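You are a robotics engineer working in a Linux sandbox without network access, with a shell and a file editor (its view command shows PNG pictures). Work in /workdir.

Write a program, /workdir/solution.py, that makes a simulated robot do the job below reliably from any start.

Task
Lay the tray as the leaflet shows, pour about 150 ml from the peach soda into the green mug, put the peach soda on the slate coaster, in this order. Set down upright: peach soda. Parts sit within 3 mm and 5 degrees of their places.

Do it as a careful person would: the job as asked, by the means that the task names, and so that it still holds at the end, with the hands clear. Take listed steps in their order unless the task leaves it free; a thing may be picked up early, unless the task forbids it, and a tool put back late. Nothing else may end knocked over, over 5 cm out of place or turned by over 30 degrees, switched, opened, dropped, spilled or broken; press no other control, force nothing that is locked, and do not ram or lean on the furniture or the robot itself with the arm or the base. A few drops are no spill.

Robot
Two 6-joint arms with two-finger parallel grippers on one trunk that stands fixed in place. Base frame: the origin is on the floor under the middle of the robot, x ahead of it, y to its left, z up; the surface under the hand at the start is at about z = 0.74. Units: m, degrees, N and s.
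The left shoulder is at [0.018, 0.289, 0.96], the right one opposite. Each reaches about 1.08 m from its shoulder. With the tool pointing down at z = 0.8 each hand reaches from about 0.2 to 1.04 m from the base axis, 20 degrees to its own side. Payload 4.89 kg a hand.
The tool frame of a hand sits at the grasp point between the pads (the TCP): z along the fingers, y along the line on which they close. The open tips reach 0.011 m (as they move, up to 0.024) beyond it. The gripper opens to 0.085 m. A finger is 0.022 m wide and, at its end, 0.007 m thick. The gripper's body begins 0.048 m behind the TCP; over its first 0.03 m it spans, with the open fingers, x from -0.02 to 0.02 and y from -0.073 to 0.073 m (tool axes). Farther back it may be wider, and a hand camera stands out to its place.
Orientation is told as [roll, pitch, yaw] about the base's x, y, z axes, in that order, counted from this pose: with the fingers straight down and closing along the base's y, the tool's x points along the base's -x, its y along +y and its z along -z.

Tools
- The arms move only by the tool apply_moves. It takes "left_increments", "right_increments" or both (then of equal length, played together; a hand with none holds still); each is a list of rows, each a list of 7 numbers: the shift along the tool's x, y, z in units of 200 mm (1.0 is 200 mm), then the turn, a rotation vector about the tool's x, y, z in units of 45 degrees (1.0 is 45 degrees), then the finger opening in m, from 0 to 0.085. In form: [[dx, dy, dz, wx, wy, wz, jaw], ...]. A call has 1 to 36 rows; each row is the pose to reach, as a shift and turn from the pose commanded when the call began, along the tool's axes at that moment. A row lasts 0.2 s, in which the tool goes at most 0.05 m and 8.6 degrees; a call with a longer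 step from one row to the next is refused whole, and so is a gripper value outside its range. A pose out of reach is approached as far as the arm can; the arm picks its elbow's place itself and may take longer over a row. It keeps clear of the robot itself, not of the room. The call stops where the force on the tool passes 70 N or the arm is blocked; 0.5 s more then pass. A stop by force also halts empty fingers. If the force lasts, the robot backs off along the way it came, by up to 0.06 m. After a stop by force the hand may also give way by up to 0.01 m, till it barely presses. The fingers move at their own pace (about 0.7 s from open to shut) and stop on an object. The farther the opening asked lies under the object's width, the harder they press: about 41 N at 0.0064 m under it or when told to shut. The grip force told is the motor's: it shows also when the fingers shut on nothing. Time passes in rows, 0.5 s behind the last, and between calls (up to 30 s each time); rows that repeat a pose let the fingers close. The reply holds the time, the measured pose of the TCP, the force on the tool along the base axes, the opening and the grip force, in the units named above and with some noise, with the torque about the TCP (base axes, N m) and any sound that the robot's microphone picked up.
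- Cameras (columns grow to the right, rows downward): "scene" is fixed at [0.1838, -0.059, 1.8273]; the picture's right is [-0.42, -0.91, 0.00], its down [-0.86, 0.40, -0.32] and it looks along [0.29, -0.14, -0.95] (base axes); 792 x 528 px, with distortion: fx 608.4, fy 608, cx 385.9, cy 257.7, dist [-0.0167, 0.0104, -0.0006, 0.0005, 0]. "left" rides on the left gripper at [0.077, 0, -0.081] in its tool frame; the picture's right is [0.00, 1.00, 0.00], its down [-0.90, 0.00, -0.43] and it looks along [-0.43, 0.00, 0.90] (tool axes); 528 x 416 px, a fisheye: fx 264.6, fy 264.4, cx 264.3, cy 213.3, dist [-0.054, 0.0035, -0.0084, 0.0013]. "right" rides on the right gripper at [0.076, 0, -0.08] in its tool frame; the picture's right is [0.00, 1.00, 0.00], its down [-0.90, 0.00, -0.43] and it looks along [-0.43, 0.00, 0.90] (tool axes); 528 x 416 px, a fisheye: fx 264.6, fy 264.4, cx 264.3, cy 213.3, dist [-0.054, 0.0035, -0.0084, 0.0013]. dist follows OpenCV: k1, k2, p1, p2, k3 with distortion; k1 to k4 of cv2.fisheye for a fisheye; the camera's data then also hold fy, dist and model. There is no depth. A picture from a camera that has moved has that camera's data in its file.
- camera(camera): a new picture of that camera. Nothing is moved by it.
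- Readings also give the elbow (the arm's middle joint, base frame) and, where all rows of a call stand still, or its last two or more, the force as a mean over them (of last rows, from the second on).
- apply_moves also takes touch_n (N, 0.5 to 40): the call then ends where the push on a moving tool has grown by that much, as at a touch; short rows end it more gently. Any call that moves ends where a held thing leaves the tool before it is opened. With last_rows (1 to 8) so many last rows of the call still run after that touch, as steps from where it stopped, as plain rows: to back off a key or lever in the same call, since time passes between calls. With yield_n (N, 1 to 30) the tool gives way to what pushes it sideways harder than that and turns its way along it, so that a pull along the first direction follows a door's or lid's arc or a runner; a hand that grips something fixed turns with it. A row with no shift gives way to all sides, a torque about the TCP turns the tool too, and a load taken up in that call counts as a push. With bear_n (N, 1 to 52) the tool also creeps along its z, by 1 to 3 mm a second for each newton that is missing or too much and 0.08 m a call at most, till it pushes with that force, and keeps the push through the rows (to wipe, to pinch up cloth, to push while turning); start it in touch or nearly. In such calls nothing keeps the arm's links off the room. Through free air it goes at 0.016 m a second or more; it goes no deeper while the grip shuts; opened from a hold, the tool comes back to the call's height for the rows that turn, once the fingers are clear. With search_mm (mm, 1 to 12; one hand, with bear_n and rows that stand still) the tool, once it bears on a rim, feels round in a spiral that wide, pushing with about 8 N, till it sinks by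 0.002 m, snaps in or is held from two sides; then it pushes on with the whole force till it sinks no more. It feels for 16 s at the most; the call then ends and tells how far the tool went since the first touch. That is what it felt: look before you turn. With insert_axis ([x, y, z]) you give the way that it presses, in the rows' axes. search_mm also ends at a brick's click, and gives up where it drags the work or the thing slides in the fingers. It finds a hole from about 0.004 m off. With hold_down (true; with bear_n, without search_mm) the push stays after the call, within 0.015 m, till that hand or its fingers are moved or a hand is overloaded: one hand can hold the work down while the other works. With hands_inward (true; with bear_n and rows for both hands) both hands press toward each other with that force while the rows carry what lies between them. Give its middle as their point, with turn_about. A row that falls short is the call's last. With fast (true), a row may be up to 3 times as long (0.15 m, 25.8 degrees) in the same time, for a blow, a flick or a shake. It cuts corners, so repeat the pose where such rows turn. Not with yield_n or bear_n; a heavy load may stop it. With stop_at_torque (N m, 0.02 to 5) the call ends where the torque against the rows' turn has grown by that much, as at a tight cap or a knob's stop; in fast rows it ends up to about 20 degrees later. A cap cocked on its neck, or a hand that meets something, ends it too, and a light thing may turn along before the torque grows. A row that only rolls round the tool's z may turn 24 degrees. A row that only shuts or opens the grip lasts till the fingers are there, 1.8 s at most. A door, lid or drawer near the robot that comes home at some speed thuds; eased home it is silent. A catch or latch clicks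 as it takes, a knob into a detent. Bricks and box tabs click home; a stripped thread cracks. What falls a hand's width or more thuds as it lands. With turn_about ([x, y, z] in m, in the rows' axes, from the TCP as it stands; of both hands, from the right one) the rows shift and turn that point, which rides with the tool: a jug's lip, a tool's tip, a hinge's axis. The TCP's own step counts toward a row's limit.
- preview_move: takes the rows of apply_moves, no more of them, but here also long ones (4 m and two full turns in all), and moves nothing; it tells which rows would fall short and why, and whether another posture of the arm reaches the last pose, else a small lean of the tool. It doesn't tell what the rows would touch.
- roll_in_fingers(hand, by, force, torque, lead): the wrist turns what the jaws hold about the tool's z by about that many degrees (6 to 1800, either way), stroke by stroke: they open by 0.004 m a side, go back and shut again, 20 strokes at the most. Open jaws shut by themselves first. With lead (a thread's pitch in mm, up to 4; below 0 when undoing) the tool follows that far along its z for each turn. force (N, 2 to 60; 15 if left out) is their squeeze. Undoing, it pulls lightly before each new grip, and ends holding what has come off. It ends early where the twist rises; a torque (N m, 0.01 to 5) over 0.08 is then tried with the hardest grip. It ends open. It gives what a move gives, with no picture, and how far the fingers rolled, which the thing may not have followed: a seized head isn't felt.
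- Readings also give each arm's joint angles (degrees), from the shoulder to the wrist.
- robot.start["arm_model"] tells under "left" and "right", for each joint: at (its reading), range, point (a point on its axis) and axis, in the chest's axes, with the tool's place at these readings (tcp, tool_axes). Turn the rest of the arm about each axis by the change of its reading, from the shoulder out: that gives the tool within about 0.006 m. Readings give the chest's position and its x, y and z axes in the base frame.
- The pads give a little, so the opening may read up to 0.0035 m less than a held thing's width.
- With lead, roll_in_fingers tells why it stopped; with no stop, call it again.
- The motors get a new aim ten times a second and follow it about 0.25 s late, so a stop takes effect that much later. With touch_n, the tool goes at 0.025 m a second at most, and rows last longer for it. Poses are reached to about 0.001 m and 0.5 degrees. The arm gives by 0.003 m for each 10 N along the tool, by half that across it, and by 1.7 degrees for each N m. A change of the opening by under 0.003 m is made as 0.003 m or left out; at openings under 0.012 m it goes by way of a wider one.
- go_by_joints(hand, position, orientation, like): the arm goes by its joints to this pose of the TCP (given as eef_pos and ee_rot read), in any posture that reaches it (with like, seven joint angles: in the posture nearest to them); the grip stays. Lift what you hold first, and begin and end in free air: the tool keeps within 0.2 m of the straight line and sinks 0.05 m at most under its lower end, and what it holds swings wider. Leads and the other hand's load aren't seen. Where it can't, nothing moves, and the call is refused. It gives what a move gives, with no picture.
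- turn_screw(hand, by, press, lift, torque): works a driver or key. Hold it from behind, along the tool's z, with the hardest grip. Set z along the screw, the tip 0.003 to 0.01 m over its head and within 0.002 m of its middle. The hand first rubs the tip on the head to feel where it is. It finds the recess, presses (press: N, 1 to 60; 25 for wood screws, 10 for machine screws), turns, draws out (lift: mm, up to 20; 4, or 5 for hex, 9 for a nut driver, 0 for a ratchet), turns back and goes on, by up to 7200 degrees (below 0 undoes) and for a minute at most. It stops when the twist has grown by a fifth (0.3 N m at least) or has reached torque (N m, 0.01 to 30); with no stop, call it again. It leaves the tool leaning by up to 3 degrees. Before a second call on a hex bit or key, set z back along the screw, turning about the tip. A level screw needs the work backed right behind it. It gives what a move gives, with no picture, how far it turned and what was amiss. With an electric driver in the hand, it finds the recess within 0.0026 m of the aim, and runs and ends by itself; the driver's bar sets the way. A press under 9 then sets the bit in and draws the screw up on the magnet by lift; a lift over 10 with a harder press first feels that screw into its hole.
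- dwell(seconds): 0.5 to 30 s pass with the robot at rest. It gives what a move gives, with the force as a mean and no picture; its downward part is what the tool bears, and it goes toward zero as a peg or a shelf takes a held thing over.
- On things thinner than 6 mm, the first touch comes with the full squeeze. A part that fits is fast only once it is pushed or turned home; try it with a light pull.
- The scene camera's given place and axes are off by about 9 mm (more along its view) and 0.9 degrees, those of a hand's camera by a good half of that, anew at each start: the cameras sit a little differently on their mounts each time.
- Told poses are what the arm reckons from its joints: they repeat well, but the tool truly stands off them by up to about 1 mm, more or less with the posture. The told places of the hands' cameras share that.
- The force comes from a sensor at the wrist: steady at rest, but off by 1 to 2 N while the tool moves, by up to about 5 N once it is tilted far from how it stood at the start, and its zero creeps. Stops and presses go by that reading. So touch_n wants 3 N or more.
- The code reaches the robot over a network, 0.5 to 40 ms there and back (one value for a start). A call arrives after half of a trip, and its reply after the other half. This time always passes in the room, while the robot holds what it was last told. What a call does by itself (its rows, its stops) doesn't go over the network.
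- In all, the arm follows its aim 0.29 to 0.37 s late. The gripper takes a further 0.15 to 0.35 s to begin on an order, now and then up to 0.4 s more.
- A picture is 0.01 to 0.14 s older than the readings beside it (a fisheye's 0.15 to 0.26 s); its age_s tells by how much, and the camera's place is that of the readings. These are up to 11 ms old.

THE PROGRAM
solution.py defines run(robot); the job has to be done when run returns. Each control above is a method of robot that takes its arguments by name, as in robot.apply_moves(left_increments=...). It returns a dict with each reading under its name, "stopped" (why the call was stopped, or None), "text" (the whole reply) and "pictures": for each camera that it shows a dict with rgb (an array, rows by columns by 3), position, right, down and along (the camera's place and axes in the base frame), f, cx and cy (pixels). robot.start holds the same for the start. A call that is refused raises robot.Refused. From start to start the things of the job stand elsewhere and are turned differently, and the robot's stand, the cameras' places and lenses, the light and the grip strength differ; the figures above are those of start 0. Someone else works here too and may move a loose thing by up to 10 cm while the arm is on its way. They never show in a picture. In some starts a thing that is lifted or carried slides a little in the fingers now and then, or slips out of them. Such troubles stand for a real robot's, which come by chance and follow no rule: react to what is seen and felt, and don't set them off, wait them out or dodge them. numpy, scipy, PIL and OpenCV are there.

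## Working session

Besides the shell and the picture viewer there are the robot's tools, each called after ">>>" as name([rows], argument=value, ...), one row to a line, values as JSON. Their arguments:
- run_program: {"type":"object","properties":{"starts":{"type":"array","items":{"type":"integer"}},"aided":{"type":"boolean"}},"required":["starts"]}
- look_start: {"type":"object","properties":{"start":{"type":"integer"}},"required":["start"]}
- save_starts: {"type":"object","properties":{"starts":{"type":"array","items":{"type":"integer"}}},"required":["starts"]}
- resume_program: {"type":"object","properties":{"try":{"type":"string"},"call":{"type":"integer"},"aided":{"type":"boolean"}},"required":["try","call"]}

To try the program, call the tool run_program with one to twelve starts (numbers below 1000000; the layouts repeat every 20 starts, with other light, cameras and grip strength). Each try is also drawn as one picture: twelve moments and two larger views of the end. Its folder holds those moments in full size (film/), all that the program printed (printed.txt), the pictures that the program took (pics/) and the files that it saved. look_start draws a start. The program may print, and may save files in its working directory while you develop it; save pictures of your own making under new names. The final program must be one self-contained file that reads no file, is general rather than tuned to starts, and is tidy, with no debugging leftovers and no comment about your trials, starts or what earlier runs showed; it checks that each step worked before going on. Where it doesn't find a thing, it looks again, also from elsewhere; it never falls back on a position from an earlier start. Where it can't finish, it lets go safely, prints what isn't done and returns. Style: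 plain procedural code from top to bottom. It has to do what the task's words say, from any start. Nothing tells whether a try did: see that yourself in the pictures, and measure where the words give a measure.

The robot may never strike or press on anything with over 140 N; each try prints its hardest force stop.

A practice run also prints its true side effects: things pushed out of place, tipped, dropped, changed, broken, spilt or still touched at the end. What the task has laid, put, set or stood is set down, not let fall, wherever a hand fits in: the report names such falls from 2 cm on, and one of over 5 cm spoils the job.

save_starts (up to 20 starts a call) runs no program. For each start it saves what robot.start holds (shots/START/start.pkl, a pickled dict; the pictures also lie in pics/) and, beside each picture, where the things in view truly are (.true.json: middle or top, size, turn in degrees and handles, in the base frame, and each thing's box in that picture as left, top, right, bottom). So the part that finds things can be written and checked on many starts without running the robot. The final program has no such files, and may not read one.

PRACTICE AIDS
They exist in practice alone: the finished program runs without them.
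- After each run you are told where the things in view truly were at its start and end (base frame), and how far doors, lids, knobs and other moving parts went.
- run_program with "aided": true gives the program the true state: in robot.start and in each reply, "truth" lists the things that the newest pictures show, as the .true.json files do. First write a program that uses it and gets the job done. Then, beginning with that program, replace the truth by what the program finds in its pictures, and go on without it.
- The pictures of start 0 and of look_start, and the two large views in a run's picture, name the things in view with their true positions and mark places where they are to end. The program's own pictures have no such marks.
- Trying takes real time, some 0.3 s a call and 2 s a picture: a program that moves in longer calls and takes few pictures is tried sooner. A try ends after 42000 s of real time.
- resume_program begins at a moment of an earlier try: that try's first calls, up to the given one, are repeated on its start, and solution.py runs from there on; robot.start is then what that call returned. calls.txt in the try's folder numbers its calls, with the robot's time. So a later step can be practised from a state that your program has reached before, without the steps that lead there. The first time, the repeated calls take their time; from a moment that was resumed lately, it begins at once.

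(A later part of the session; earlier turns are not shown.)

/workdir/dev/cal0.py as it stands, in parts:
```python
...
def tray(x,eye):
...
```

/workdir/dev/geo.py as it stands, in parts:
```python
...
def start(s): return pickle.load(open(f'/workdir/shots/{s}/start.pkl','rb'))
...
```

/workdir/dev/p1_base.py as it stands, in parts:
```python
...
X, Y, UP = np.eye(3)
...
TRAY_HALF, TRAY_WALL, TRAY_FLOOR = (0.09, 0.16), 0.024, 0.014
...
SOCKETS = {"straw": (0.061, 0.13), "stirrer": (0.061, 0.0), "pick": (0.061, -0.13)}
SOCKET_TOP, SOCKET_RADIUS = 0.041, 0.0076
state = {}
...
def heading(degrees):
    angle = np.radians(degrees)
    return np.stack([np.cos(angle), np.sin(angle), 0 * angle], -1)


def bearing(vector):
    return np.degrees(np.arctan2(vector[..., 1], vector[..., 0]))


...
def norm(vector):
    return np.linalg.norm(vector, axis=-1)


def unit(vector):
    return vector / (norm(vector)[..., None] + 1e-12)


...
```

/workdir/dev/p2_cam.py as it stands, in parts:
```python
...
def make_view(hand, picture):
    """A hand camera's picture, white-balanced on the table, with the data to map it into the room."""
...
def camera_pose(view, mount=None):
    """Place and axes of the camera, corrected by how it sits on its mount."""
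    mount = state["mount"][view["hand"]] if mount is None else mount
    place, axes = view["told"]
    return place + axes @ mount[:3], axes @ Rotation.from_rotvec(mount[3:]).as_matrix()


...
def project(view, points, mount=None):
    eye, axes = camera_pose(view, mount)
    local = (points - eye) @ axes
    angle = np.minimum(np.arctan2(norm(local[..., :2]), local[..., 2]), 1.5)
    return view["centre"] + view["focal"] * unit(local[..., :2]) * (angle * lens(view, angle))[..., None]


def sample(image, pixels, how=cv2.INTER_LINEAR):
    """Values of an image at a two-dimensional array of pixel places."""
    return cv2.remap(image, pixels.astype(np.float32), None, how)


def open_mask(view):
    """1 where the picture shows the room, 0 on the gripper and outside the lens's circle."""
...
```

>>> run_program(starts=[21,22,23,24,25,26,27,28,29,30,31,32], aided=true)

```text
start 21: the program ran to its end; ended at 31 s after 17 calls; force stops 0; side effects: none; picture: runs/005_start21/film.png
truly, at the start (base frame, m): cork saucer middle [0.432, 0.07, 0.748], turned -115.0 degrees; cork saucer middle [0.701, -0.287, 0.748], turned -147.0 degrees; green mug middle [0.544, 0.219, 0.784], turned 95.0 degrees; lime slice middle [0.612, 0.369, 0.78], turned -2.0 degrees; olive pot middle [0.464, -0.138, 0.765], turned 138.0 degrees; olive pot lid middle [0.565, -0.297, 0.756], turned -97.0 degrees; steel straw middle [0.667, 0.171, 0.826], turned -110.0 degrees; stirrer middle [0.7, 0.265, 0.816], turned -110.0 degrees; olive pick middle [0.683, 0.218, 0.792], turned -110.0 degrees; peach soda middle [0.536, -0.417, 0.847], turned -114.0 degrees; slate coaster top [0.71, -0.457, 0.748], turned -108.0 degrees; drinks tray middle [0.64, -0.05, 0.76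], turned -90.0 degrees; straw block middle [0.683, 0.218, 0.758], turned -110.0 degrees; garnish dish middle [0.647, 0.368, 0.76], turned -92.0 degrees
truly, at the end (base frame, m): cork saucer middle [0.432, 0.07, 0.748], turned -115.0 degrees; cork saucer middle [0.701, -0.287, 0.748], turned -147.0 degrees; green mug middle [0.544, 0.219, 0.784], turned 95.0 degrees; lime slice middle [0.612, 0.369, 0.78], turned -2.0 degrees; olive pot middle [0.464, -0.138, 0.765], turned 138.0 degrees; olive pot lid middle [0.565, -0.297, 0.756], turned -97.0 degrees; steel straw middle [0.667, 0.171, 0.826], turned -110.0 degrees; stirrer middle [0.7, 0.265, 0.816], turned -110.0 degrees; olive pick middle [0.683, 0.218, 0.792], turned -110.0 degrees; peach soda middle [0.536, -0.417, 0.847], turned -114.0 degrees; slate coaster top [0.71, -0.457, 0.748], turned -108.0 degrees; drinks tray middle [0.64, -0.05, 0.76], turned -90.0 degrees; garnish dish middle [0.647, 0.368, 0.76], turned -92.0 degrees; leaflet middle [0.888, -0.093, 0.873], turned -89.0 degrees; straw block middle [0.683, 0.218, 0.758], turned -110.0 degrees; slate coaster middle [0.71, -0.457, 0.744], turned -108.0 degrees

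start 22: the program ran to its end; ended at 30 s after 17 calls; force stops 0; side effects: none; picture: runs/005_start22/film.png
truly, at the start (base frame, m): cork saucer middle [0.46, 0.135, 0.748], turned -133.0 degrees; cork saucer middle [0.611, -0.229, 0.748], turned -87.0 degrees; green mug middle [0.658, 0.374, 0.784], turned 87.0 degrees; lime slice middle [0.477, 0.399, 0.78], turned 19.0 degrees; olive pot middle [0.481, -0.15, 0.765], turned 143.0 degrees; olive pot lid middle [0.822, -0.209, 0.756], turned 114.0 degrees; steel straw middle [0.776, 0.261, 0.826], turned -89.0 degrees; stirrer middle [0.774, 0.361, 0.816], turned -89.0 degrees; olive pick middle [0.775, 0.311, 0.792], turned -89.0 degrees; peach soda middle [0.643, -0.406, 0.847], turned -75.0 degrees; slate coaster top [0.76, -0.332, 0.748], turned -89.0 degrees; garnish dish middle [0.511, 0.411, 0.76], turned -71.0 degrees; straw block middle [0.775, 0.311, 0.758], turned -89.0 degrees
truly, at the end (base frame, m): cork saucer middle [0.46, 0.135, 0.748], turned -133.0 degrees; cork saucer middle [0.611, -0.229, 0.748], turned -87.0 degrees; green mug middle [0.658, 0.374, 0.784], turned 87.0 degrees; lime slice middle [0.477, 0.399, 0.78], turned 19.0 degrees; olive pot middle [0.481, -0.15, 0.765], turned 143.0 degrees; olive pot lid middle [0.822, -0.209, 0.756], turned 114.0 degrees; steel straw middle [0.776, 0.261, 0.826], turned -89.0 degrees; stirrer middle [0.774, 0.361, 0.816], turned -89.0 degrees; olive pick middle [0.775, 0.311, 0.792], turned -89.0 degrees; peach soda middle [0.643, -0.406, 0.847], turned -75.0 degrees; slate coaster top [0.76, -0.332, 0.748], turned -89.0 degrees; drinks tray middle [0.64, 0.05, 0.76], turned -90.0 degrees; garnish dish middle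 [0.511, 0.411, 0.76], turned -71.0 degrees; leaflet middle [0.928, 0.069, 0.873], turned -86.0 degrees; straw block middle [0.775, 0.311, 0.758], turned -89.0 degrees; slate coaster middle [0.76, -0.332, 0.744], turned -89.0 degrees

start 23: the program ran to its end; ended at 30 s after 17 calls; force stops 0; side effects: none; picture: runs/005_start23/film.png
truly, at the start (base frame, m): cork saucer middle [0.661, 0.379, 0.748], turned 157.0 degrees; cork saucer middle [0.558, -0.194, 0.748], turned 91.0 degrees; green mug middle [0.849, 0.557, 0.784], turned 51.0 degrees; lime slice middle [0.495, 0.41, 0.78], turned -14.0 degrees; olive pot middle [0.657, -0.127, 0.765], turned 159.0 degrees; olive pot lid middle [0.823, -0.182, 0.756], turned -144.0 degrees; steel straw middle [0.793, 0.339, 0.826], turned -105.0 degrees; stirrer middle [0.819, 0.435, 0.816], turned -105.0 degrees; olive pick middle [0.806, 0.387, 0.792], turned -105.0 degrees; peach soda middle [0.561, -0.349, 0.847], turned -162.0 degrees; slate coaster top [0.679, -0.312, 0.748], turned 6.0 degrees; garnish dish middle [0.53, 0.402, 0.76], turned -104.0 degrees; drinks tray middle [0.69, 0.1, 0.76], turned -90.0 degrees
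truly, at the end (base frame, m): cork saucer middle [0.661, 0.379, 0.748], turned 157.0 degrees; cork saucer middle [0.558, -0.194, 0.748], turned 91.0 degrees; green mug middle [0.849, 0.557, 0.784], turned 51.0 degrees; lime slice middle [0.495, 0.41, 0.78], turned -14.0 degrees; olive pot middle [0.657, -0.127, 0.765], turned 159.0 degrees; olive pot lid middle [0.823, -0.182, 0.756], turned -144.0 degrees; steel straw middle [0.793, 0.339, 0.826], turned -105.0 degrees; stirrer middle [0.819, 0.435, 0.816], turned -105.0 degrees; olive pick middle [0.806, 0.387, 0.792], turned -105.0 degrees; peach soda middle [0.561, -0.349, 0.847], turned -162.0 degrees; slate coaster top [0.679, -0.312, 0.748], turned 6.0 degrees; drinks tray middle [0.69, 0.1, 0.76], turned -90.0 degrees; garnish dish middle [0.53, 0.402, 0.76], turned -104.0 degrees; straw block middle [0.806, 0.387, 0.758], turned -105.0 degrees; leaflet middle [0.999, 0.148, 0.873], turned -98.0 degrees; slate coaster middle [0.679, -0.312, 0.744], turned 6.0 degrees

start 24: the program ran to its end; ended at 31 s after 17 calls; force stops 0; side effects: none; picture: runs/005_start24/film.png
truly, at the start (base frame, m): cork saucer middle [0.651, 0.282, 0.748], turned 110.0 degrees; cork saucer middle [0.529, -0.314, 0.748], turned 32.0 degrees; green mug middle [0.935, 0.351, 0.784], turned -82.0 degrees; lime slice middle [0.554, 0.397, 0.78], turned 19.0 degrees; olive pot middle [0.543, -0.125, 0.765], turned 15.0 degrees; olive pot lid middle [0.684, -0.283, 0.756], turned -4.0 degrees; steel straw middle [0.826, 0.214, 0.826], turned -70.0 degrees; stirrer middle [0.792, 0.308, 0.816], turned -70.0 degrees; olive pick middle [0.809, 0.261, 0.792], turned -70.0 degrees; peach soda middle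 [0.739, -0.404, 0.847], turned 81.0 degrees; slate coaster top [0.83, -0.286, 0.748], turned -93.0 degrees; garnish dish middle [0.588, 0.409, 0.76], turned -71.0 degrees; straw block middle [0.809, 0.261, 0.758], turned -70.0 degrees
truly, at the end (base frame, m): cork saucer middle [0.651, 0.282, 0.748], turned 110.0 degrees; cork saucer middle [0.529, -0.314, 0.748], turned 32.0 degrees; green mug middle [0.935, 0.351, 0.784], turned -82.0 degrees; lime slice middle [0.554, 0.397, 0.78], turned 19.0 degrees; olive pot middle [0.543, -0.125, 0.765], turned 15.0 degrees; olive pot lid middle [0.684, -0.283, 0.756], turned -4.0 degrees; steel straw middle [0.826, 0.214, 0.826], turned -70.0 degrees; stirrer middle [0.792, 0.308, 0.816], turned -70.0 degrees; olive pick middle [0.809, 0.261, 0.792], turned -70.0 degrees; peach soda middle [0.739, -0.404, 0.847], turned 81.0 degrees; slate coaster top [0.83, -0.286, 0.748], turned -93.0 degrees; drinks tray middle [0.69, 0.0, 0.76], turned -90.0 degrees; garnish dish middle [0.588, 0.409, 0.76], turned -71.0 degrees; slate coaster middle [0.83, -0.286, 0.744], turned -93.0 degrees; straw block middle [0.809, 0.261, 0.758], turned -70.0 degrees; leaflet middle [1.019, 0.006, 0.873], turned -96.0 degrees

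start 25: the program ran to its end; ended at 31 s after 17 calls; force stops 0; side effects: none; picture: runs/005_start25/film.png
truly, at the start (base frame, m): cork saucer middle [0.457, 0.241, 0.748], turned -81.0 degrees; cork saucer middle [0.467, -0.018, 0.748], turned 11.0 degrees; green mug middle [0.578, 0.371, 0.784], turned -101.0 degrees; lime slice middle [0.427, 0.485, 0.78], turned -2.0 degrees; olive pot middle [0.755, -0.272, 0.765], turned 15.0 degrees; olive pot lid middle [0.776, -0.112, 0.756], turned 0.0 degrees; steel straw middle [0.698, 0.351, 0.826], turned -101.0 degrees; stirrer middle [0.718, 0.449, 0.816], turned -101.0 degrees; olive pick middle [0.708, 0.4, 0.792], turned -101.0 degrees; peach soda middle [0.5, -0.282, 0.847], turned -150.0 degrees; slate coaster top [0.628, -0.239, 0.748], turned 7.0 degrees; garnish dish middle [0.463, 0.483, 0.76], turned -92.0 degrees; straw block middle [0.708, 0.4, 0.758], turned -101.0 degrees
truly, at the end (base frame, m): cork saucer middle [0.457, 0.241, 0.748], turned -81.0 degrees; cork saucer middle [0.467, -0.018, 0.748], turned 11.0 degrees; green mug middle [0.578, 0.371, 0.784], turned -101.0 degrees; olive pot middle [0.755, -0.272, 0.765], turned 15.0 degrees; olive pot lid middle [0.776, -0.112, 0.756], turned 0.0 degrees; steel straw middle [0.698, 0.351, 0.826], turned -101.0 degrees; stirrer middle [0.718, 0.449, 0.816], turned -101.0 degrees; olive pick middle [0.708, 0.4, 0.792], turned -101.0 degrees; peach soda middle [0.5, -0.282, 0.847], turned -150.0 degrees; slate coaster top [0.628, -0.239, 0.748], turned 7.0 degrees; drinks tray middle [0.64, 0.1, 0.76], turned -90.0 degrees; garnish dish middle [0.463, 0.483, 0.76], turned -92.0 degrees; straw block middle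 [0.708, 0.4, 0.758], turned -101.0 degrees; slate coaster middle [0.628, -0.239, 0.744], turned 7.0 degrees; leaflet middle [0.988, 0.042, 0.873], turned -96.0 degrees

start 26: the program ran to its end; ended at 32 s after 17 calls; force stops 0; side effects: none; picture: runs/005_start26/film.png
truly, at the start (base frame, m): cork saucer middle [0.533, 0.384, 0.748], turned -84.0 degrees; cork saucer middle [0.506, -0.097, 0.748], turned -86.0 degrees; green mug middle [0.644, 0.397, 0.784], turned 79.0 degrees; lime slice middle [0.523, 0.56, 0.78], turned 10.0 degrees; olive pot middle [0.538, 0.101, 0.765], turned -59.0 degrees; olive pot lid middle [0.845, -0.1, 0.756], turned 136.0 degrees; steel straw middle [0.776, 0.425, 0.826], turned -71.0 degrees; stirrer middle [0.744, 0.52, 0.816], turned -71.0 degrees; olive pick middle [0.76, 0.472, 0.792], turned -71.0 degrees; peach soda middle [0.539, -0.298, 0.847], turned 42.0 degrees; slate coaster top [0.701, -0.203, 0.748], turned 20.0 degrees; garnish dish middle [0.558, 0.567, 0.76], turned -80.0 degrees
truly, at the end (base frame, m): cork saucer middle [0.533, 0.384, 0.748], turned -84.0 degrees; cork saucer middle [0.506, -0.097, 0.748], turned -86.0 degrees; green mug middle [0.644, 0.397, 0.784], turned 79.0 degrees; lime slice middle [0.523, 0.56, 0.78], turned 10.0 degrees; olive pot middle [0.538, 0.101, 0.765], turned -59.0 degrees; olive pot lid middle [0.845, -0.1, 0.756], turned 136.0 degrees; steel straw middle [0.776, 0.425, 0.826], turned -71.0 degrees; stirrer middle [0.744, 0.52, 0.816], turned -71.0 degrees; olive pick middle [0.76, 0.472, 0.792], turned -71.0 degrees; peach soda middle [0.539, -0.298, 0.847], turned 42.0 degrees; slate coaster top [0.701, -0.203, 0.748], turned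 20.0 degrees; drinks tray middle [0.69, 0.15, 0.76], turned -90.0 degrees; garnish dish middle [0.558, 0.567, 0.76], turned -80.0 degrees; straw block middle [0.76, 0.472, 0.758], turned -71.0 degrees; slate coaster middle [0.701, -0.203, 0.744], turned 20.0 degrees; leaflet middle [0.996, 0.188, 0.873], turned -83.0 degrees

start 27: the program ran to its end; ended at 32 s after 17 calls; force stops 0; side effects: none; picture: runs/005_start27/film.png
truly, at the start (base frame, m): cork saucer middle [0.379, 0.067, 0.748], turned -130.0 degrees; cork saucer middle [0.376, -0.352, 0.748], turned 126.0 degrees; green mug middle [0.537, 0.301, 0.784], turned -119.0 degrees; lime slice middle [0.334, 0.265, 0.78], turned 2.0 degrees; olive pot middle [0.369, -0.125, 0.765], turned -107.0 degrees; olive pot lid middle [0.491, -0.319, 0.756], turned 75.0 degrees; steel straw middle [0.64, 0.19, 0.826], turned -90.0 degrees; stirrer middle [0.64, 0.29, 0.816], turned -90.0 degrees; olive pick middle [0.64, 0.24, 0.792], turned -90.0 degrees; peach soda middle [0.446, -0.522, 0.847], turned -134.0 degrees; slate coaster top [0.68, -0.431, 0.748], turned -95.0 degrees; drinks tray middle [0.54, -0.05, 0.76], turned -90.0 degrees; straw block middle [0.64, 0.24, 0.758], turned -90.0 degrees; garnish dish middle [0.37, 0.266, 0.76], turned -88.0 degrees
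truly, at the end (base frame, m): cork saucer middle [0.379, 0.067, 0.748], turned -130.0 degrees; cork saucer middle [0.376, -0.352, 0.748], turned 126.0 degrees; green mug middle [0.537, 0.301, 0.784], turned -119.0 degrees; lime slice middle [0.334, 0.265, 0.78], turned 2.0 degrees; olive pot middle [0.369, -0.125, 0.765], turned -107.0 degrees; olive pot lid middle [0.491, -0.319, 0.756], turned 75.0 degrees; steel straw middle [0.64, 0.19, 0.826], turned -90.0 degrees; stirrer middle [0.64, 0.29, 0.816], turned -90.0 degrees; olive pick middle [0.64, 0.24, 0.792], turned -90.0 degrees; peach soda middle [0.446, -0.522, 0.847], turned -134.0 degrees; slate coaster top [0.68, -0.431, 0.748], turned -95.0 degrees; drinks tray middle [0.54, -0.05, 0.76], turned -90.0 degrees; garnish dish middle [0.37, 0.266, 0.76], turned -88.0 degrees; straw block middle [0.64, 0.24, 0.758], turned -90.0 degrees; leaflet middle [0.833, 0.012, 0.873], turned -76.0 degrees; slate coaster middle [0.68, -0.431, 0.744], turned -95.0 degrees

start 28: the program ran to its end; ended at 31 s after 17 calls; force stops 0; side effects: none; picture: runs/005_start28/film.png
truly, at the start (base frame, m): cork saucer middle [0.661, 0.484, 0.748], turned -9.0 degrees; cork saucer middle [0.366, -0.151, 0.748], turned 125.0 degrees; green mug middle [0.37, 0.212, 0.784], turned 105.0 degrees; lime slice middle [0.415, 0.339, 0.78], turned 29.0 degrees; olive pot middle [0.609, -0.183, 0.765], turned 120.0 degrees; olive pot lid middle [0.653, -0.342, 0.756], turned 175.0 degrees; steel straw middle [0.604, 0.27, 0.826], turned -62.0 degrees; stirrer middle [0.556, 0.358, 0.816], turned -62.0 degrees; olive pick middle [0.58, 0.314, 0.792], turned -62.0 degrees; peach soda middle [0.377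, -0.294, 0.847], turned 45.0 degrees; slate coaster top [0.522, -0.358, 0.748], turned 83.0 degrees; drinks tray middle [0.54, 0.05, 0.76], turned -90.0 degrees; leaflet middle [0.848, 0.094, 0.873], turned -74.0 degrees; garnish dish middle [0.446, 0.357, 0.76], turned -61.0 degrees; straw block middle [0.58, 0.314, 0.758], turned -62.0 degrees
truly, at the end (base frame, m): cork saucer middle [0.661, 0.484, 0.748], turned -9.0 degrees; cork saucer middle [0.366, -0.151, 0.748], turned 125.0 degrees; green mug middle [0.37, 0.212, 0.784], turned 105.0 degrees; lime slice middle [0.415, 0.339, 0.78], turned 29.0 degrees; olive pot middle [0.609, -0.183, 0.765], turned 120.0 degrees; olive pot lid middle [0.653, -0.342, 0.756], turned 175.0 degrees; steel straw middle [0.604, 0.27, 0.826], turned -62.0 degrees; stirrer middle [0.556, 0.358, 0.816], turned -62.0 degrees; olive pick middle [0.58, 0.314, 0.792], turned -62.0 degrees; peach soda middle [0.377, -0.294, 0.847], turned 45.0 degrees; slate coaster top [0.522, -0.358, 0.748], turned 83.0 degrees; drinks tray middle [0.54, 0.05, 0.76], turned -90.0 degrees; garnish dish middle [0.446, 0.357, 0.76], turned -61.0 degrees; straw block middle [0.58, 0.314, 0.758], turned -62.0 degrees; leaflet middle [0.848, 0.094, 0.873], turned -74.0 degrees; slate coaster middle [0.522, -0.358, 0.744], turned 83.0 degrees

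start 29: the program ran to its end; ended at 30 s after 17 calls; force stops 0; side effects: none; picture: runs/005_start29/film.png
truly, at the start (base frame, m): cork saucer middle [0.648, 0.285, 0.748], turned -101.0 degrees; cork saucer middle [0.698, -0.229, 0.748], turned 125.0 degrees; green mug middle [0.75, 0.431, 0.784], turned 105.0 degrees; lime slice middle [0.534, 0.462, 0.78], turned 17.0 degrees; olive pot middle [0.557, -0.014, 0.765], turned -97.0 degrees; olive pot lid middle [0.909, -0.203, 0.756], turned -121.0 degrees; steel straw middle [0.847, 0.257, 0.826], turned -101.0 degrees; stirrer middle [0.867, 0.355, 0.816], turned -101.0 degrees; olive pick middle [0.857, 0.306, 0.792], turned -101.0 degrees; peach soda middle [0.653, -0.35, 0.847], turned -41.0 degrees; slate coaster top [0.887, -0.338, 0.748], turned -79.0 degrees
truly, at the end (base frame, m): cork saucer middle [0.648, 0.285, 0.748], turned -101.0 degrees; cork saucer middle [0.698, -0.229, 0.748], turned 125.0 degrees; green mug middle [0.75, 0.431, 0.784], turned 105.0 degrees; lime slice middle [0.534, 0.462, 0.78], turned 17.0 degrees; olive pot middle [0.557, -0.014, 0.765], turned -97.0 degrees; olive pot lid middle [0.909, -0.203, 0.756], turned -121.0 degrees; steel straw middle [0.847, 0.257, 0.826], turned -101.0 degrees; stirrer middle [0.867, 0.355, 0.816], turned -101.0 degrees; olive pick middle [0.857, 0.306, 0.792], turned -101.0 degrees; peach soda middle [0.653, -0.35, 0.847], turned -41.0 degrees; slate coaster top [0.887, -0.338, 0.748], turned -79.0 degrees; drinks tray middle [0.74, 0.05, 0.76], turned -90.0 degrees; garnish dish middle [0.568, 0.473, 0.76], turned -73.0 degrees; leaflet middle [1.019, 0.127, 0.873], turned -87.0 degrees; straw block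 middle [0.857, 0.306, 0.758], turned -101.0 degrees

start 30: the program ran to its end; ended at 30 s after 17 calls; force stops 0; side effects: none; picture: runs/005_start30/film.png
truly, at the start (base frame, m): cork saucer middle [0.369, 0.151, 0.748], turned 154.0 degrees; cork saucer middle [0.347, -0.059, 0.748], turned -174.0 degrees; green mug middle [0.387, 0.266, 0.784], turned -2.0 degrees; lime slice middle [0.374, 0.364, 0.78], turned 36.0 degrees; olive pot middle [0.476, -0.429, 0.765], turned 44.0 degrees; olive pot lid middle [0.579, -0.257, 0.756], turned 28.0 degrees; steel straw middle [0.671, 0.245, 0.826], turned -73.0 degrees; stirrer middle [0.643, 0.341, 0.816], turned -73.0 degrees; olive pick middle [0.657, 0.293, 0.792], turned -73.0 degrees; peach soda middle [0.477, -0.317, 0.847], turned -68.0 degrees; slate coaster top [0.619, -0.387, 0.748], turned -69.0 degrees; slate coaster middle [0.619, -0.387, 0.744], turned -69.0 degrees; straw block middle [0.657, 0.293, 0.758], turned -73.0 degrees; garnish dish middle [0.402, 0.385, 0.76], turned -54.0 degrees; drinks tray middle [0.54, 0.0, 0.76], turned -90.0 degrees
truly, at the end (base frame, m): cork saucer middle [0.369, 0.151, 0.748], turned 154.0 degrees; cork saucer middle [0.347, -0.059, 0.748], turned -174.0 degrees; green mug middle [0.387, 0.266, 0.784], turned -2.0 degrees; lime slice middle [0.374, 0.364, 0.78], turned 36.0 degrees; olive pot middle [0.476, -0.429, 0.765], turned 44.0 degrees; olive pot lid middle [0.579, -0.257, 0.756], turned 28.0 degrees; steel straw middle [0.671, 0.245, 0.826], turned -73.0 degrees; stirrer middle [0.643, 0.341, 0.816], turned -73.0 degrees; olive pick middle [0.657, 0.293, 0.792], turned -73.0 degrees; peach soda middle [0.477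, -0.317, 0.847], turned -68.0 degrees; slate coaster top [0.619, -0.387, 0.748], turned -69.0 degrees; drinks tray middle [0.54, 0.0, 0.76], turned -90.0 degrees; garnish dish middle [0.402, 0.385, 0.76], turned -54.0 degrees; straw block middle [0.657, 0.293, 0.758], turned -73.0 degrees; leaflet middle [0.859, -0.041, 0.873], turned -84.0 degrees; slate coaster middle [0.619, -0.387, 0.744], turned -69.0 degrees

start 31: the program ran to its end; ended at 32 s after 17 calls; force stops 0; side effects: none; picture: runs/005_start31/film.png
truly, at the start (base frame, m): cork saucer middle [0.562, 0.312, 0.748], turned 47.0 degrees; cork saucer middle [0.462, -0.203, 0.748], turned 170.0 degrees; green mug middle [0.867, 0.396, 0.784], turned 60.0 degrees; lime slice middle [0.475, 0.493, 0.78], turned -29.0 degrees; olive pot middle [0.654, -0.227, 0.765], turned -43.0 degrees; olive pot lid middle [0.511, -0.412, 0.756], turned -64.0 degrees; steel straw middle [0.661, 0.3, 0.826], turned -91.0 degrees; stirrer middle [0.662, 0.4, 0.816], turned -91.0 degrees; olive pick middle [0.661, 0.35, 0.792], turned -91.0 degrees; peach soda middle [0.467, 0.07, 0.847], turned -53.0 degrees; slate coaster top [0.69, -0.359, 0.748], turned 162.0 degrees; garnish dish middle [0.506, 0.476, 0.76], turned -119.0 degrees; straw block middle [0.661, 0.35, 0.758], turned -91.0 degrees
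truly, at the end (base frame, m): cork saucer middle [0.562, 0.312, 0.748], turned 47.0 degrees; cork saucer middle [0.462, -0.203, 0.748], turned 170.0 degrees; green mug middle [0.867, 0.396, 0.784], turned 60.0 degrees; lime slice middle [0.475, 0.493, 0.78], turned -29.0 degrees; olive pot middle [0.654, -0.227, 0.765], turned -43.0 degrees; olive pot lid middle [0.511, -0.412, 0.756], turned -64.0 degrees; steel straw middle [0.661, 0.3, 0.826], turned -91.0 degrees; stirrer middle [0.662, 0.4, 0.816], turned -91.0 degrees; olive pick middle [0.661, 0.35, 0.792], turned -91.0 degrees; peach soda middle [0.467, 0.07, 0.847], turned -53.0 degrees; slate coaster top [0.69, -0.359, 0.748], turned 162.0 degrees; drinks tray middle [0.64, 0.05, 0.76], turned -90.0 degrees; garnish dish middle [0.506, 0.476, 0.76], turned -119.0 degrees; straw block middle [0.661, 0.35, 0.758], turned -91.0 degrees; leaflet middle [0.897, 0.093, 0.873], turned -91.0 degrees; bottle cap middle [0.571, -0.294, 0.748], turned -164.0 degrees

start 32: the program ran to its end; ended at 31 s after 17 calls; force stops 0; side effects: none; picture: runs/005_start32/film.png
truly, at the start (base frame, m): cork saucer middle [0.622, 0.633, 0.748], turned -175.0 degrees; cork saucer middle [0.508, 0.143, 0.748], turned -69.0 degrees; green mug middle [0.668, 0.407, 0.784], turned 138.0 degrees; lime slice middle [0.484, 0.477, 0.78], turned -24.0 degrees; olive pot middle [0.491, -0.096, 0.765], turned 96.0 degrees; olive pot lid middle [0.702, -0.066, 0.756], turned 101.0 degrees; steel straw middle [0.878, 0.391, 0.826], turned -94.0 degrees; stirrer middle [0.886, 0.49, 0.816], turned -94.0 degrees; olive pick middle [0.882, 0.441, 0.792], turned -94.0 degrees; peach soda middle [0.543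, -0.282, 0.847], turned 59.0 degrees; slate coaster top [0.704, -0.237, 0.748], turned -56.0 degrees
truly, at the end (base frame, m): cork saucer middle [0.622, 0.633, 0.748], turned -175.0 degrees; cork saucer middle [0.508, 0.143, 0.748], turned -69.0 degrees; green mug middle [0.668, 0.407, 0.784], turned 138.0 degrees; lime slice middle [0.484, 0.477, 0.78], turned -24.0 degrees; olive pot middle [0.491, -0.096, 0.765], turned 96.0 degrees; olive pot lid middle [0.702, -0.066, 0.756], turned 101.0 degrees; steel straw middle [0.878, 0.391, 0.826], turned -94.0 degrees; stirrer middle [0.886, 0.49, 0.816], turned -94.0 degrees; olive pick middle [0.882, 0.441, 0.792], turned -94.0 degrees; peach soda middle [0.543, -0.282, 0.847], turned 59.0 degrees; slate coaster top [0.704, -0.237, 0.748], turned -56.0 degrees; drinks tray middle [0.69, 0.15, 0.76], turned -90.0 degrees; garnish dish middle [0.517, 0.463, 0.76], turned -114.0 degrees; slate coaster middle [0.704, -0.237, 0.744], turned -56.0 degrees; leaflet middle [1.024, 0.104, 0.873], turned -78.0 degrees; straw block middle [0.882, 0.441, 0.758], turned -94.0 degrees
```

```bash
cd /workdir; ls runs; ls runs/*start21
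```

```text
002_start0
003_start0
004_start0
005_start21
005_start22
005_start23
005_start24
005_start25
005_start26
005_start27
005_start28
005_start29
005_start30
005_start31
005_start32
calls.txt
film
film.png
left0.pkl
left1.pkl
left2.pkl
left3.pkl
pics
printed.txt
right0.pkl
right1.pkl
right2.pkl
right3.pkl
solution.py
```

```bash
cd /workdir
cat > dev/p3_edges.py <<'E'
# ---------------------------------------------------------------- fitting outlines to edges
# An outline is an array of edge points in a thing's own axes. Each point holds its place, its tangent,
# its outward direction and a mix of red, green and blue that is higher inside the edge than outside.

WARM, LIGHT = np.array([1.0, 0.0, -1.0]), np.full(3, 1 / 3)
RED, GREEN = np.array([1.0, -1.2, 0.0]), np.array([-0.8, 1.3, -0.5])


def edge_points(place, tangent, outward, mix):
    return np.stack(np.broadcast_arrays(place, tangent, outward, mix), 1)


def circle_edge(centre, radius, mix, count=48):
    outward = heading(np.arange(count) * 360 / count)
    return edge_points(centre + radius * outward, np.cross(UP, outward), outward, mix)


def drum_edge(eye, radius, low, high, mix, count=48):
    """Silhouette of a flat cylinder: its foot on the camera's side, its top elsewhere."""
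    edge = circle_edge(high * UP, radius, mix, count)
    edge[edge[:, 2] @ eye > radius, 0, 2] = low
    return edge


def box_edge(eye, half, height, mix):
    """Silhouette of a flat box."""
    sides = []
    for outward, away, length in ((X, *half), (-X, *half), (Y, *half[::-1]), (-Y, *half[::-1])):
        tangent = np.cross(UP, outward)
        along = np.linspace(0.005 - length, length - 0.005, int(length * 200))
        level = 0.0 if eye @ outward > away else height
        sides.append(edge_points(outward * away + np.outer(along, tangent) + level * UP, tangent, outward, mix))
    return np.concatenate(sides)


def shaft_edge(eye, radius, low, high, mix, count=12):
    """The two flanks of an upright cylinder."""
    spread = np.degrees(np.arccos(min(radius / norm(eye[:2]), 1.0)))
    levels = np.outer(np.linspace(low, high, count), UP)
    return np.concatenate([edge_points(levels + radius * outward, UP, outward, mix)
                           for outward in heading(bearing(eye) + np.array([-spread, spread]))])


def tray_outline(eye):
    rings = [circle_edge(np.r_[spot, SOCKET_TOP], SOCKET_RADIUS, -WARM, 16) for spot in SOCKETS.values()]
    return np.concatenate([box_edge(eye, np.subtract(TRAY_HALF, 0.0002), TRAY_WALL, WARM), *rings])


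def match_edges(view, outline, place, reach, mount=None):
    """Search across an outline for the picture's edges, up to reach pixels away.

    Returns the outline's points that met an edge, those edges' pixels and normals, and how many
    points were in view.
    """
    point, axes = place
    edge = outline((camera_pose(view, mount)[0] - point) @ axes)
    spots, tangents, outwards = point + edge[:, 0] @ axes.T, edge[:, 1] @ axes.T, edge[:, 2] @ axes.T
    pixels = project(view, spots, mount)
    normals = unit(project(view, spots + 1e-4 * tangents, mount) - pixels)[:, ::-1] * [1, -1]
    normals *= np.sign(((project(view, spots + 1e-4 * outwards, mount) - pixels) * normals).sum(1))[:, None]
    steps = np.arange(-reach - 1.5, reach + 1.6, 0.5)
    colours = sample(view["image"], pixels[:, None] + steps[:, None] * normals[:, None], cv2.INTER_CUBIC)
    profile = (colours * edge[:, None, 3]).sum(2)
    drop = profile[:, :-4] - profile[:, 4:]
    before, here, after, steps = drop[:, :-2], drop[:, 1:-1], drop[:, 2:], steps[3:-3]
    peaks = np.where((here >= before) & (here > after), here, 0.0)
    best = np.arange(len(edge)), np.argmax(peaks * (1 - 0.5 * (steps / reach) ** 2), 1)
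    curve = np.minimum(before[best] - 2 * here[best] + after[best], -1e-6)
    offsets = steps[best[1]] + 0.25 * (before[best] - after[best]) / curve
    in_view = (sample(open_mask(view), pixels[None])[0] > 0.9) & (norm(edge[:, 3]) > 0)
    met = in_view & (peaks[best] > 0.045)
    return edge[met, 0], (pixels + offsets[:, None] * normals)[met], normals[met], int(in_view.sum())


def edge_errors(view, match, place, mount=None):
    points, pixels, normals, _ = match
    return ((project(view, place[0] + points @ place[1].T, mount) - pixels) * normals).sum(1)


def nudged(place, change, pivot=None):
    """A place (point, axes) after a shift and a small turn about pivot."""
    pivot = place[0] if pivot is None else pivot
    spin = Rotation.from_rotvec(change[3:]).as_matrix()
    return pivot + spin @ (place[0] - pivot) + change[:3], spin @ place[1]


ON_TABLE = np.diag([0.02, 0.02, 0.0, 0.0, 0.0, 0.3])


def fit_outline(outline, place, views, freedom=ON_TABLE, reaches=(8, 4, 2.5), pivot=None):
    """Move a thing's place till its outline lies on the edges in the views.

    The columns of freedom are the likely changes of place (shift, turn). Returns the place and the
    share of the outline in view that lies on an edge.
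    """
    freedom = freedom[:, norm(freedom.T) > 0]
    amounts = np.zeros(freedom.shape[1])

    def errors(trial):
        there = nudged(place, freedom @ trial, pivot)
        return np.concatenate([edge_errors(view, match, there) for view, match in zip(views, matches)])

    def misfit(trial):
        gaps = errors(trial)
        return np.r_[gaps / (1 + (4 * gaps / reach) ** 2) ** 0.35, trial]

    for reach in reaches:
        matches = [match_edges(view, outline, nudged(place, freedom @ amounts, pivot), reach) for view in views]
        amounts = least_squares(misfit, amounts, max_nfev=25).x
    in_view = sum(match[3] for match in matches)
    return nudged(place, freedom @ amounts, pivot), np.sum(np.abs(errors(amounts)) < 0.9) / max(in_view, 12)


def calibrate(hand, views, tray):
    """Find how a hand's camera sits on its mount from views of the tray. Returns the tray and the fit."""
    values = np.r_[state["mount"][hand], 0.0, 0.0, 0.0]
    likely = np.array([0.01, 0.01, 0.02, 0.015, 0.015, 0.015, 0.03, 0.03, 0.1])

    def tray_at(trial):
        return nudged(tray, np.r_[trial[6:8], 0.0, 0.0, 0.0, trial[8]])

    def errors(trial):
        return np.concatenate([edge_errors(view, match, tray_at(trial), trial[:6])
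                               for view, match in zip(views, matches)])

    for reach in (20, 10, 4, 2.5):
        matches = [match_edges(view, tray_outline, tray_at(values), reach, values[:6]) for view in views]
        values = least_squares(lambda trial: np.r_[errors(trial), 0.3 * trial / likely], values,
                               loss="cauchy", f_scale=reach / 6, x_scale=likely, max_nfev=30).x
    state["mount"][hand] = values[:6]
    for view in views:
        view["masks"].pop("open")
    return tray_at(values), np.sum(np.abs(errors(values)) < 0.9) / max(sum(match[3] for match in matches), 1)


E
cat > dev/lib.py <<'E'
import glob,pickle,sys,types,os
import numpy as np, cv2
np.set_printoptions(suppress=True,precision=2,linewidth=220)
s=types.ModuleType('s')
exec(compile(''.join(open(f).read() for f in sorted(glob.glob('/workdir/dev/p[0-9]_*.py'))),'sol','exec'),s.__dict__)
s.state.update(mount={h:np.zeros(6) for h in s.HANDS},things={},pose={},jaw={})
def load(f):
    d=pickle.load(open(f,'rb'))
    if 'picture' not in d:
        r=d['reading']; h='left' if np.linalg.norm(d['position']-r['left_eef_pos'])<0.13 else 'right'; d={'hand':h,'picture':d,'reply':r,'truth':r.get('truth')}
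    s.state['reply']=d['reply']; v=s.make_view(d['hand'],d['picture']); v['truth']=d['truth']; v['d']=d; return v
def truths(views):
    T={}
    for v in views:
        for t in v['truth'] or []:
            if 'centre' in t: T[(t['name'],round(t['centre'][1],1) if 'saucer' in t['name'] else 0)]=t
    return list(T.values())
def bgr(v,k=150): return np.clip(v['image'][...,::-1]*k,0,255).astype(np.uint8).copy()
E
```

```text
(no output)
```

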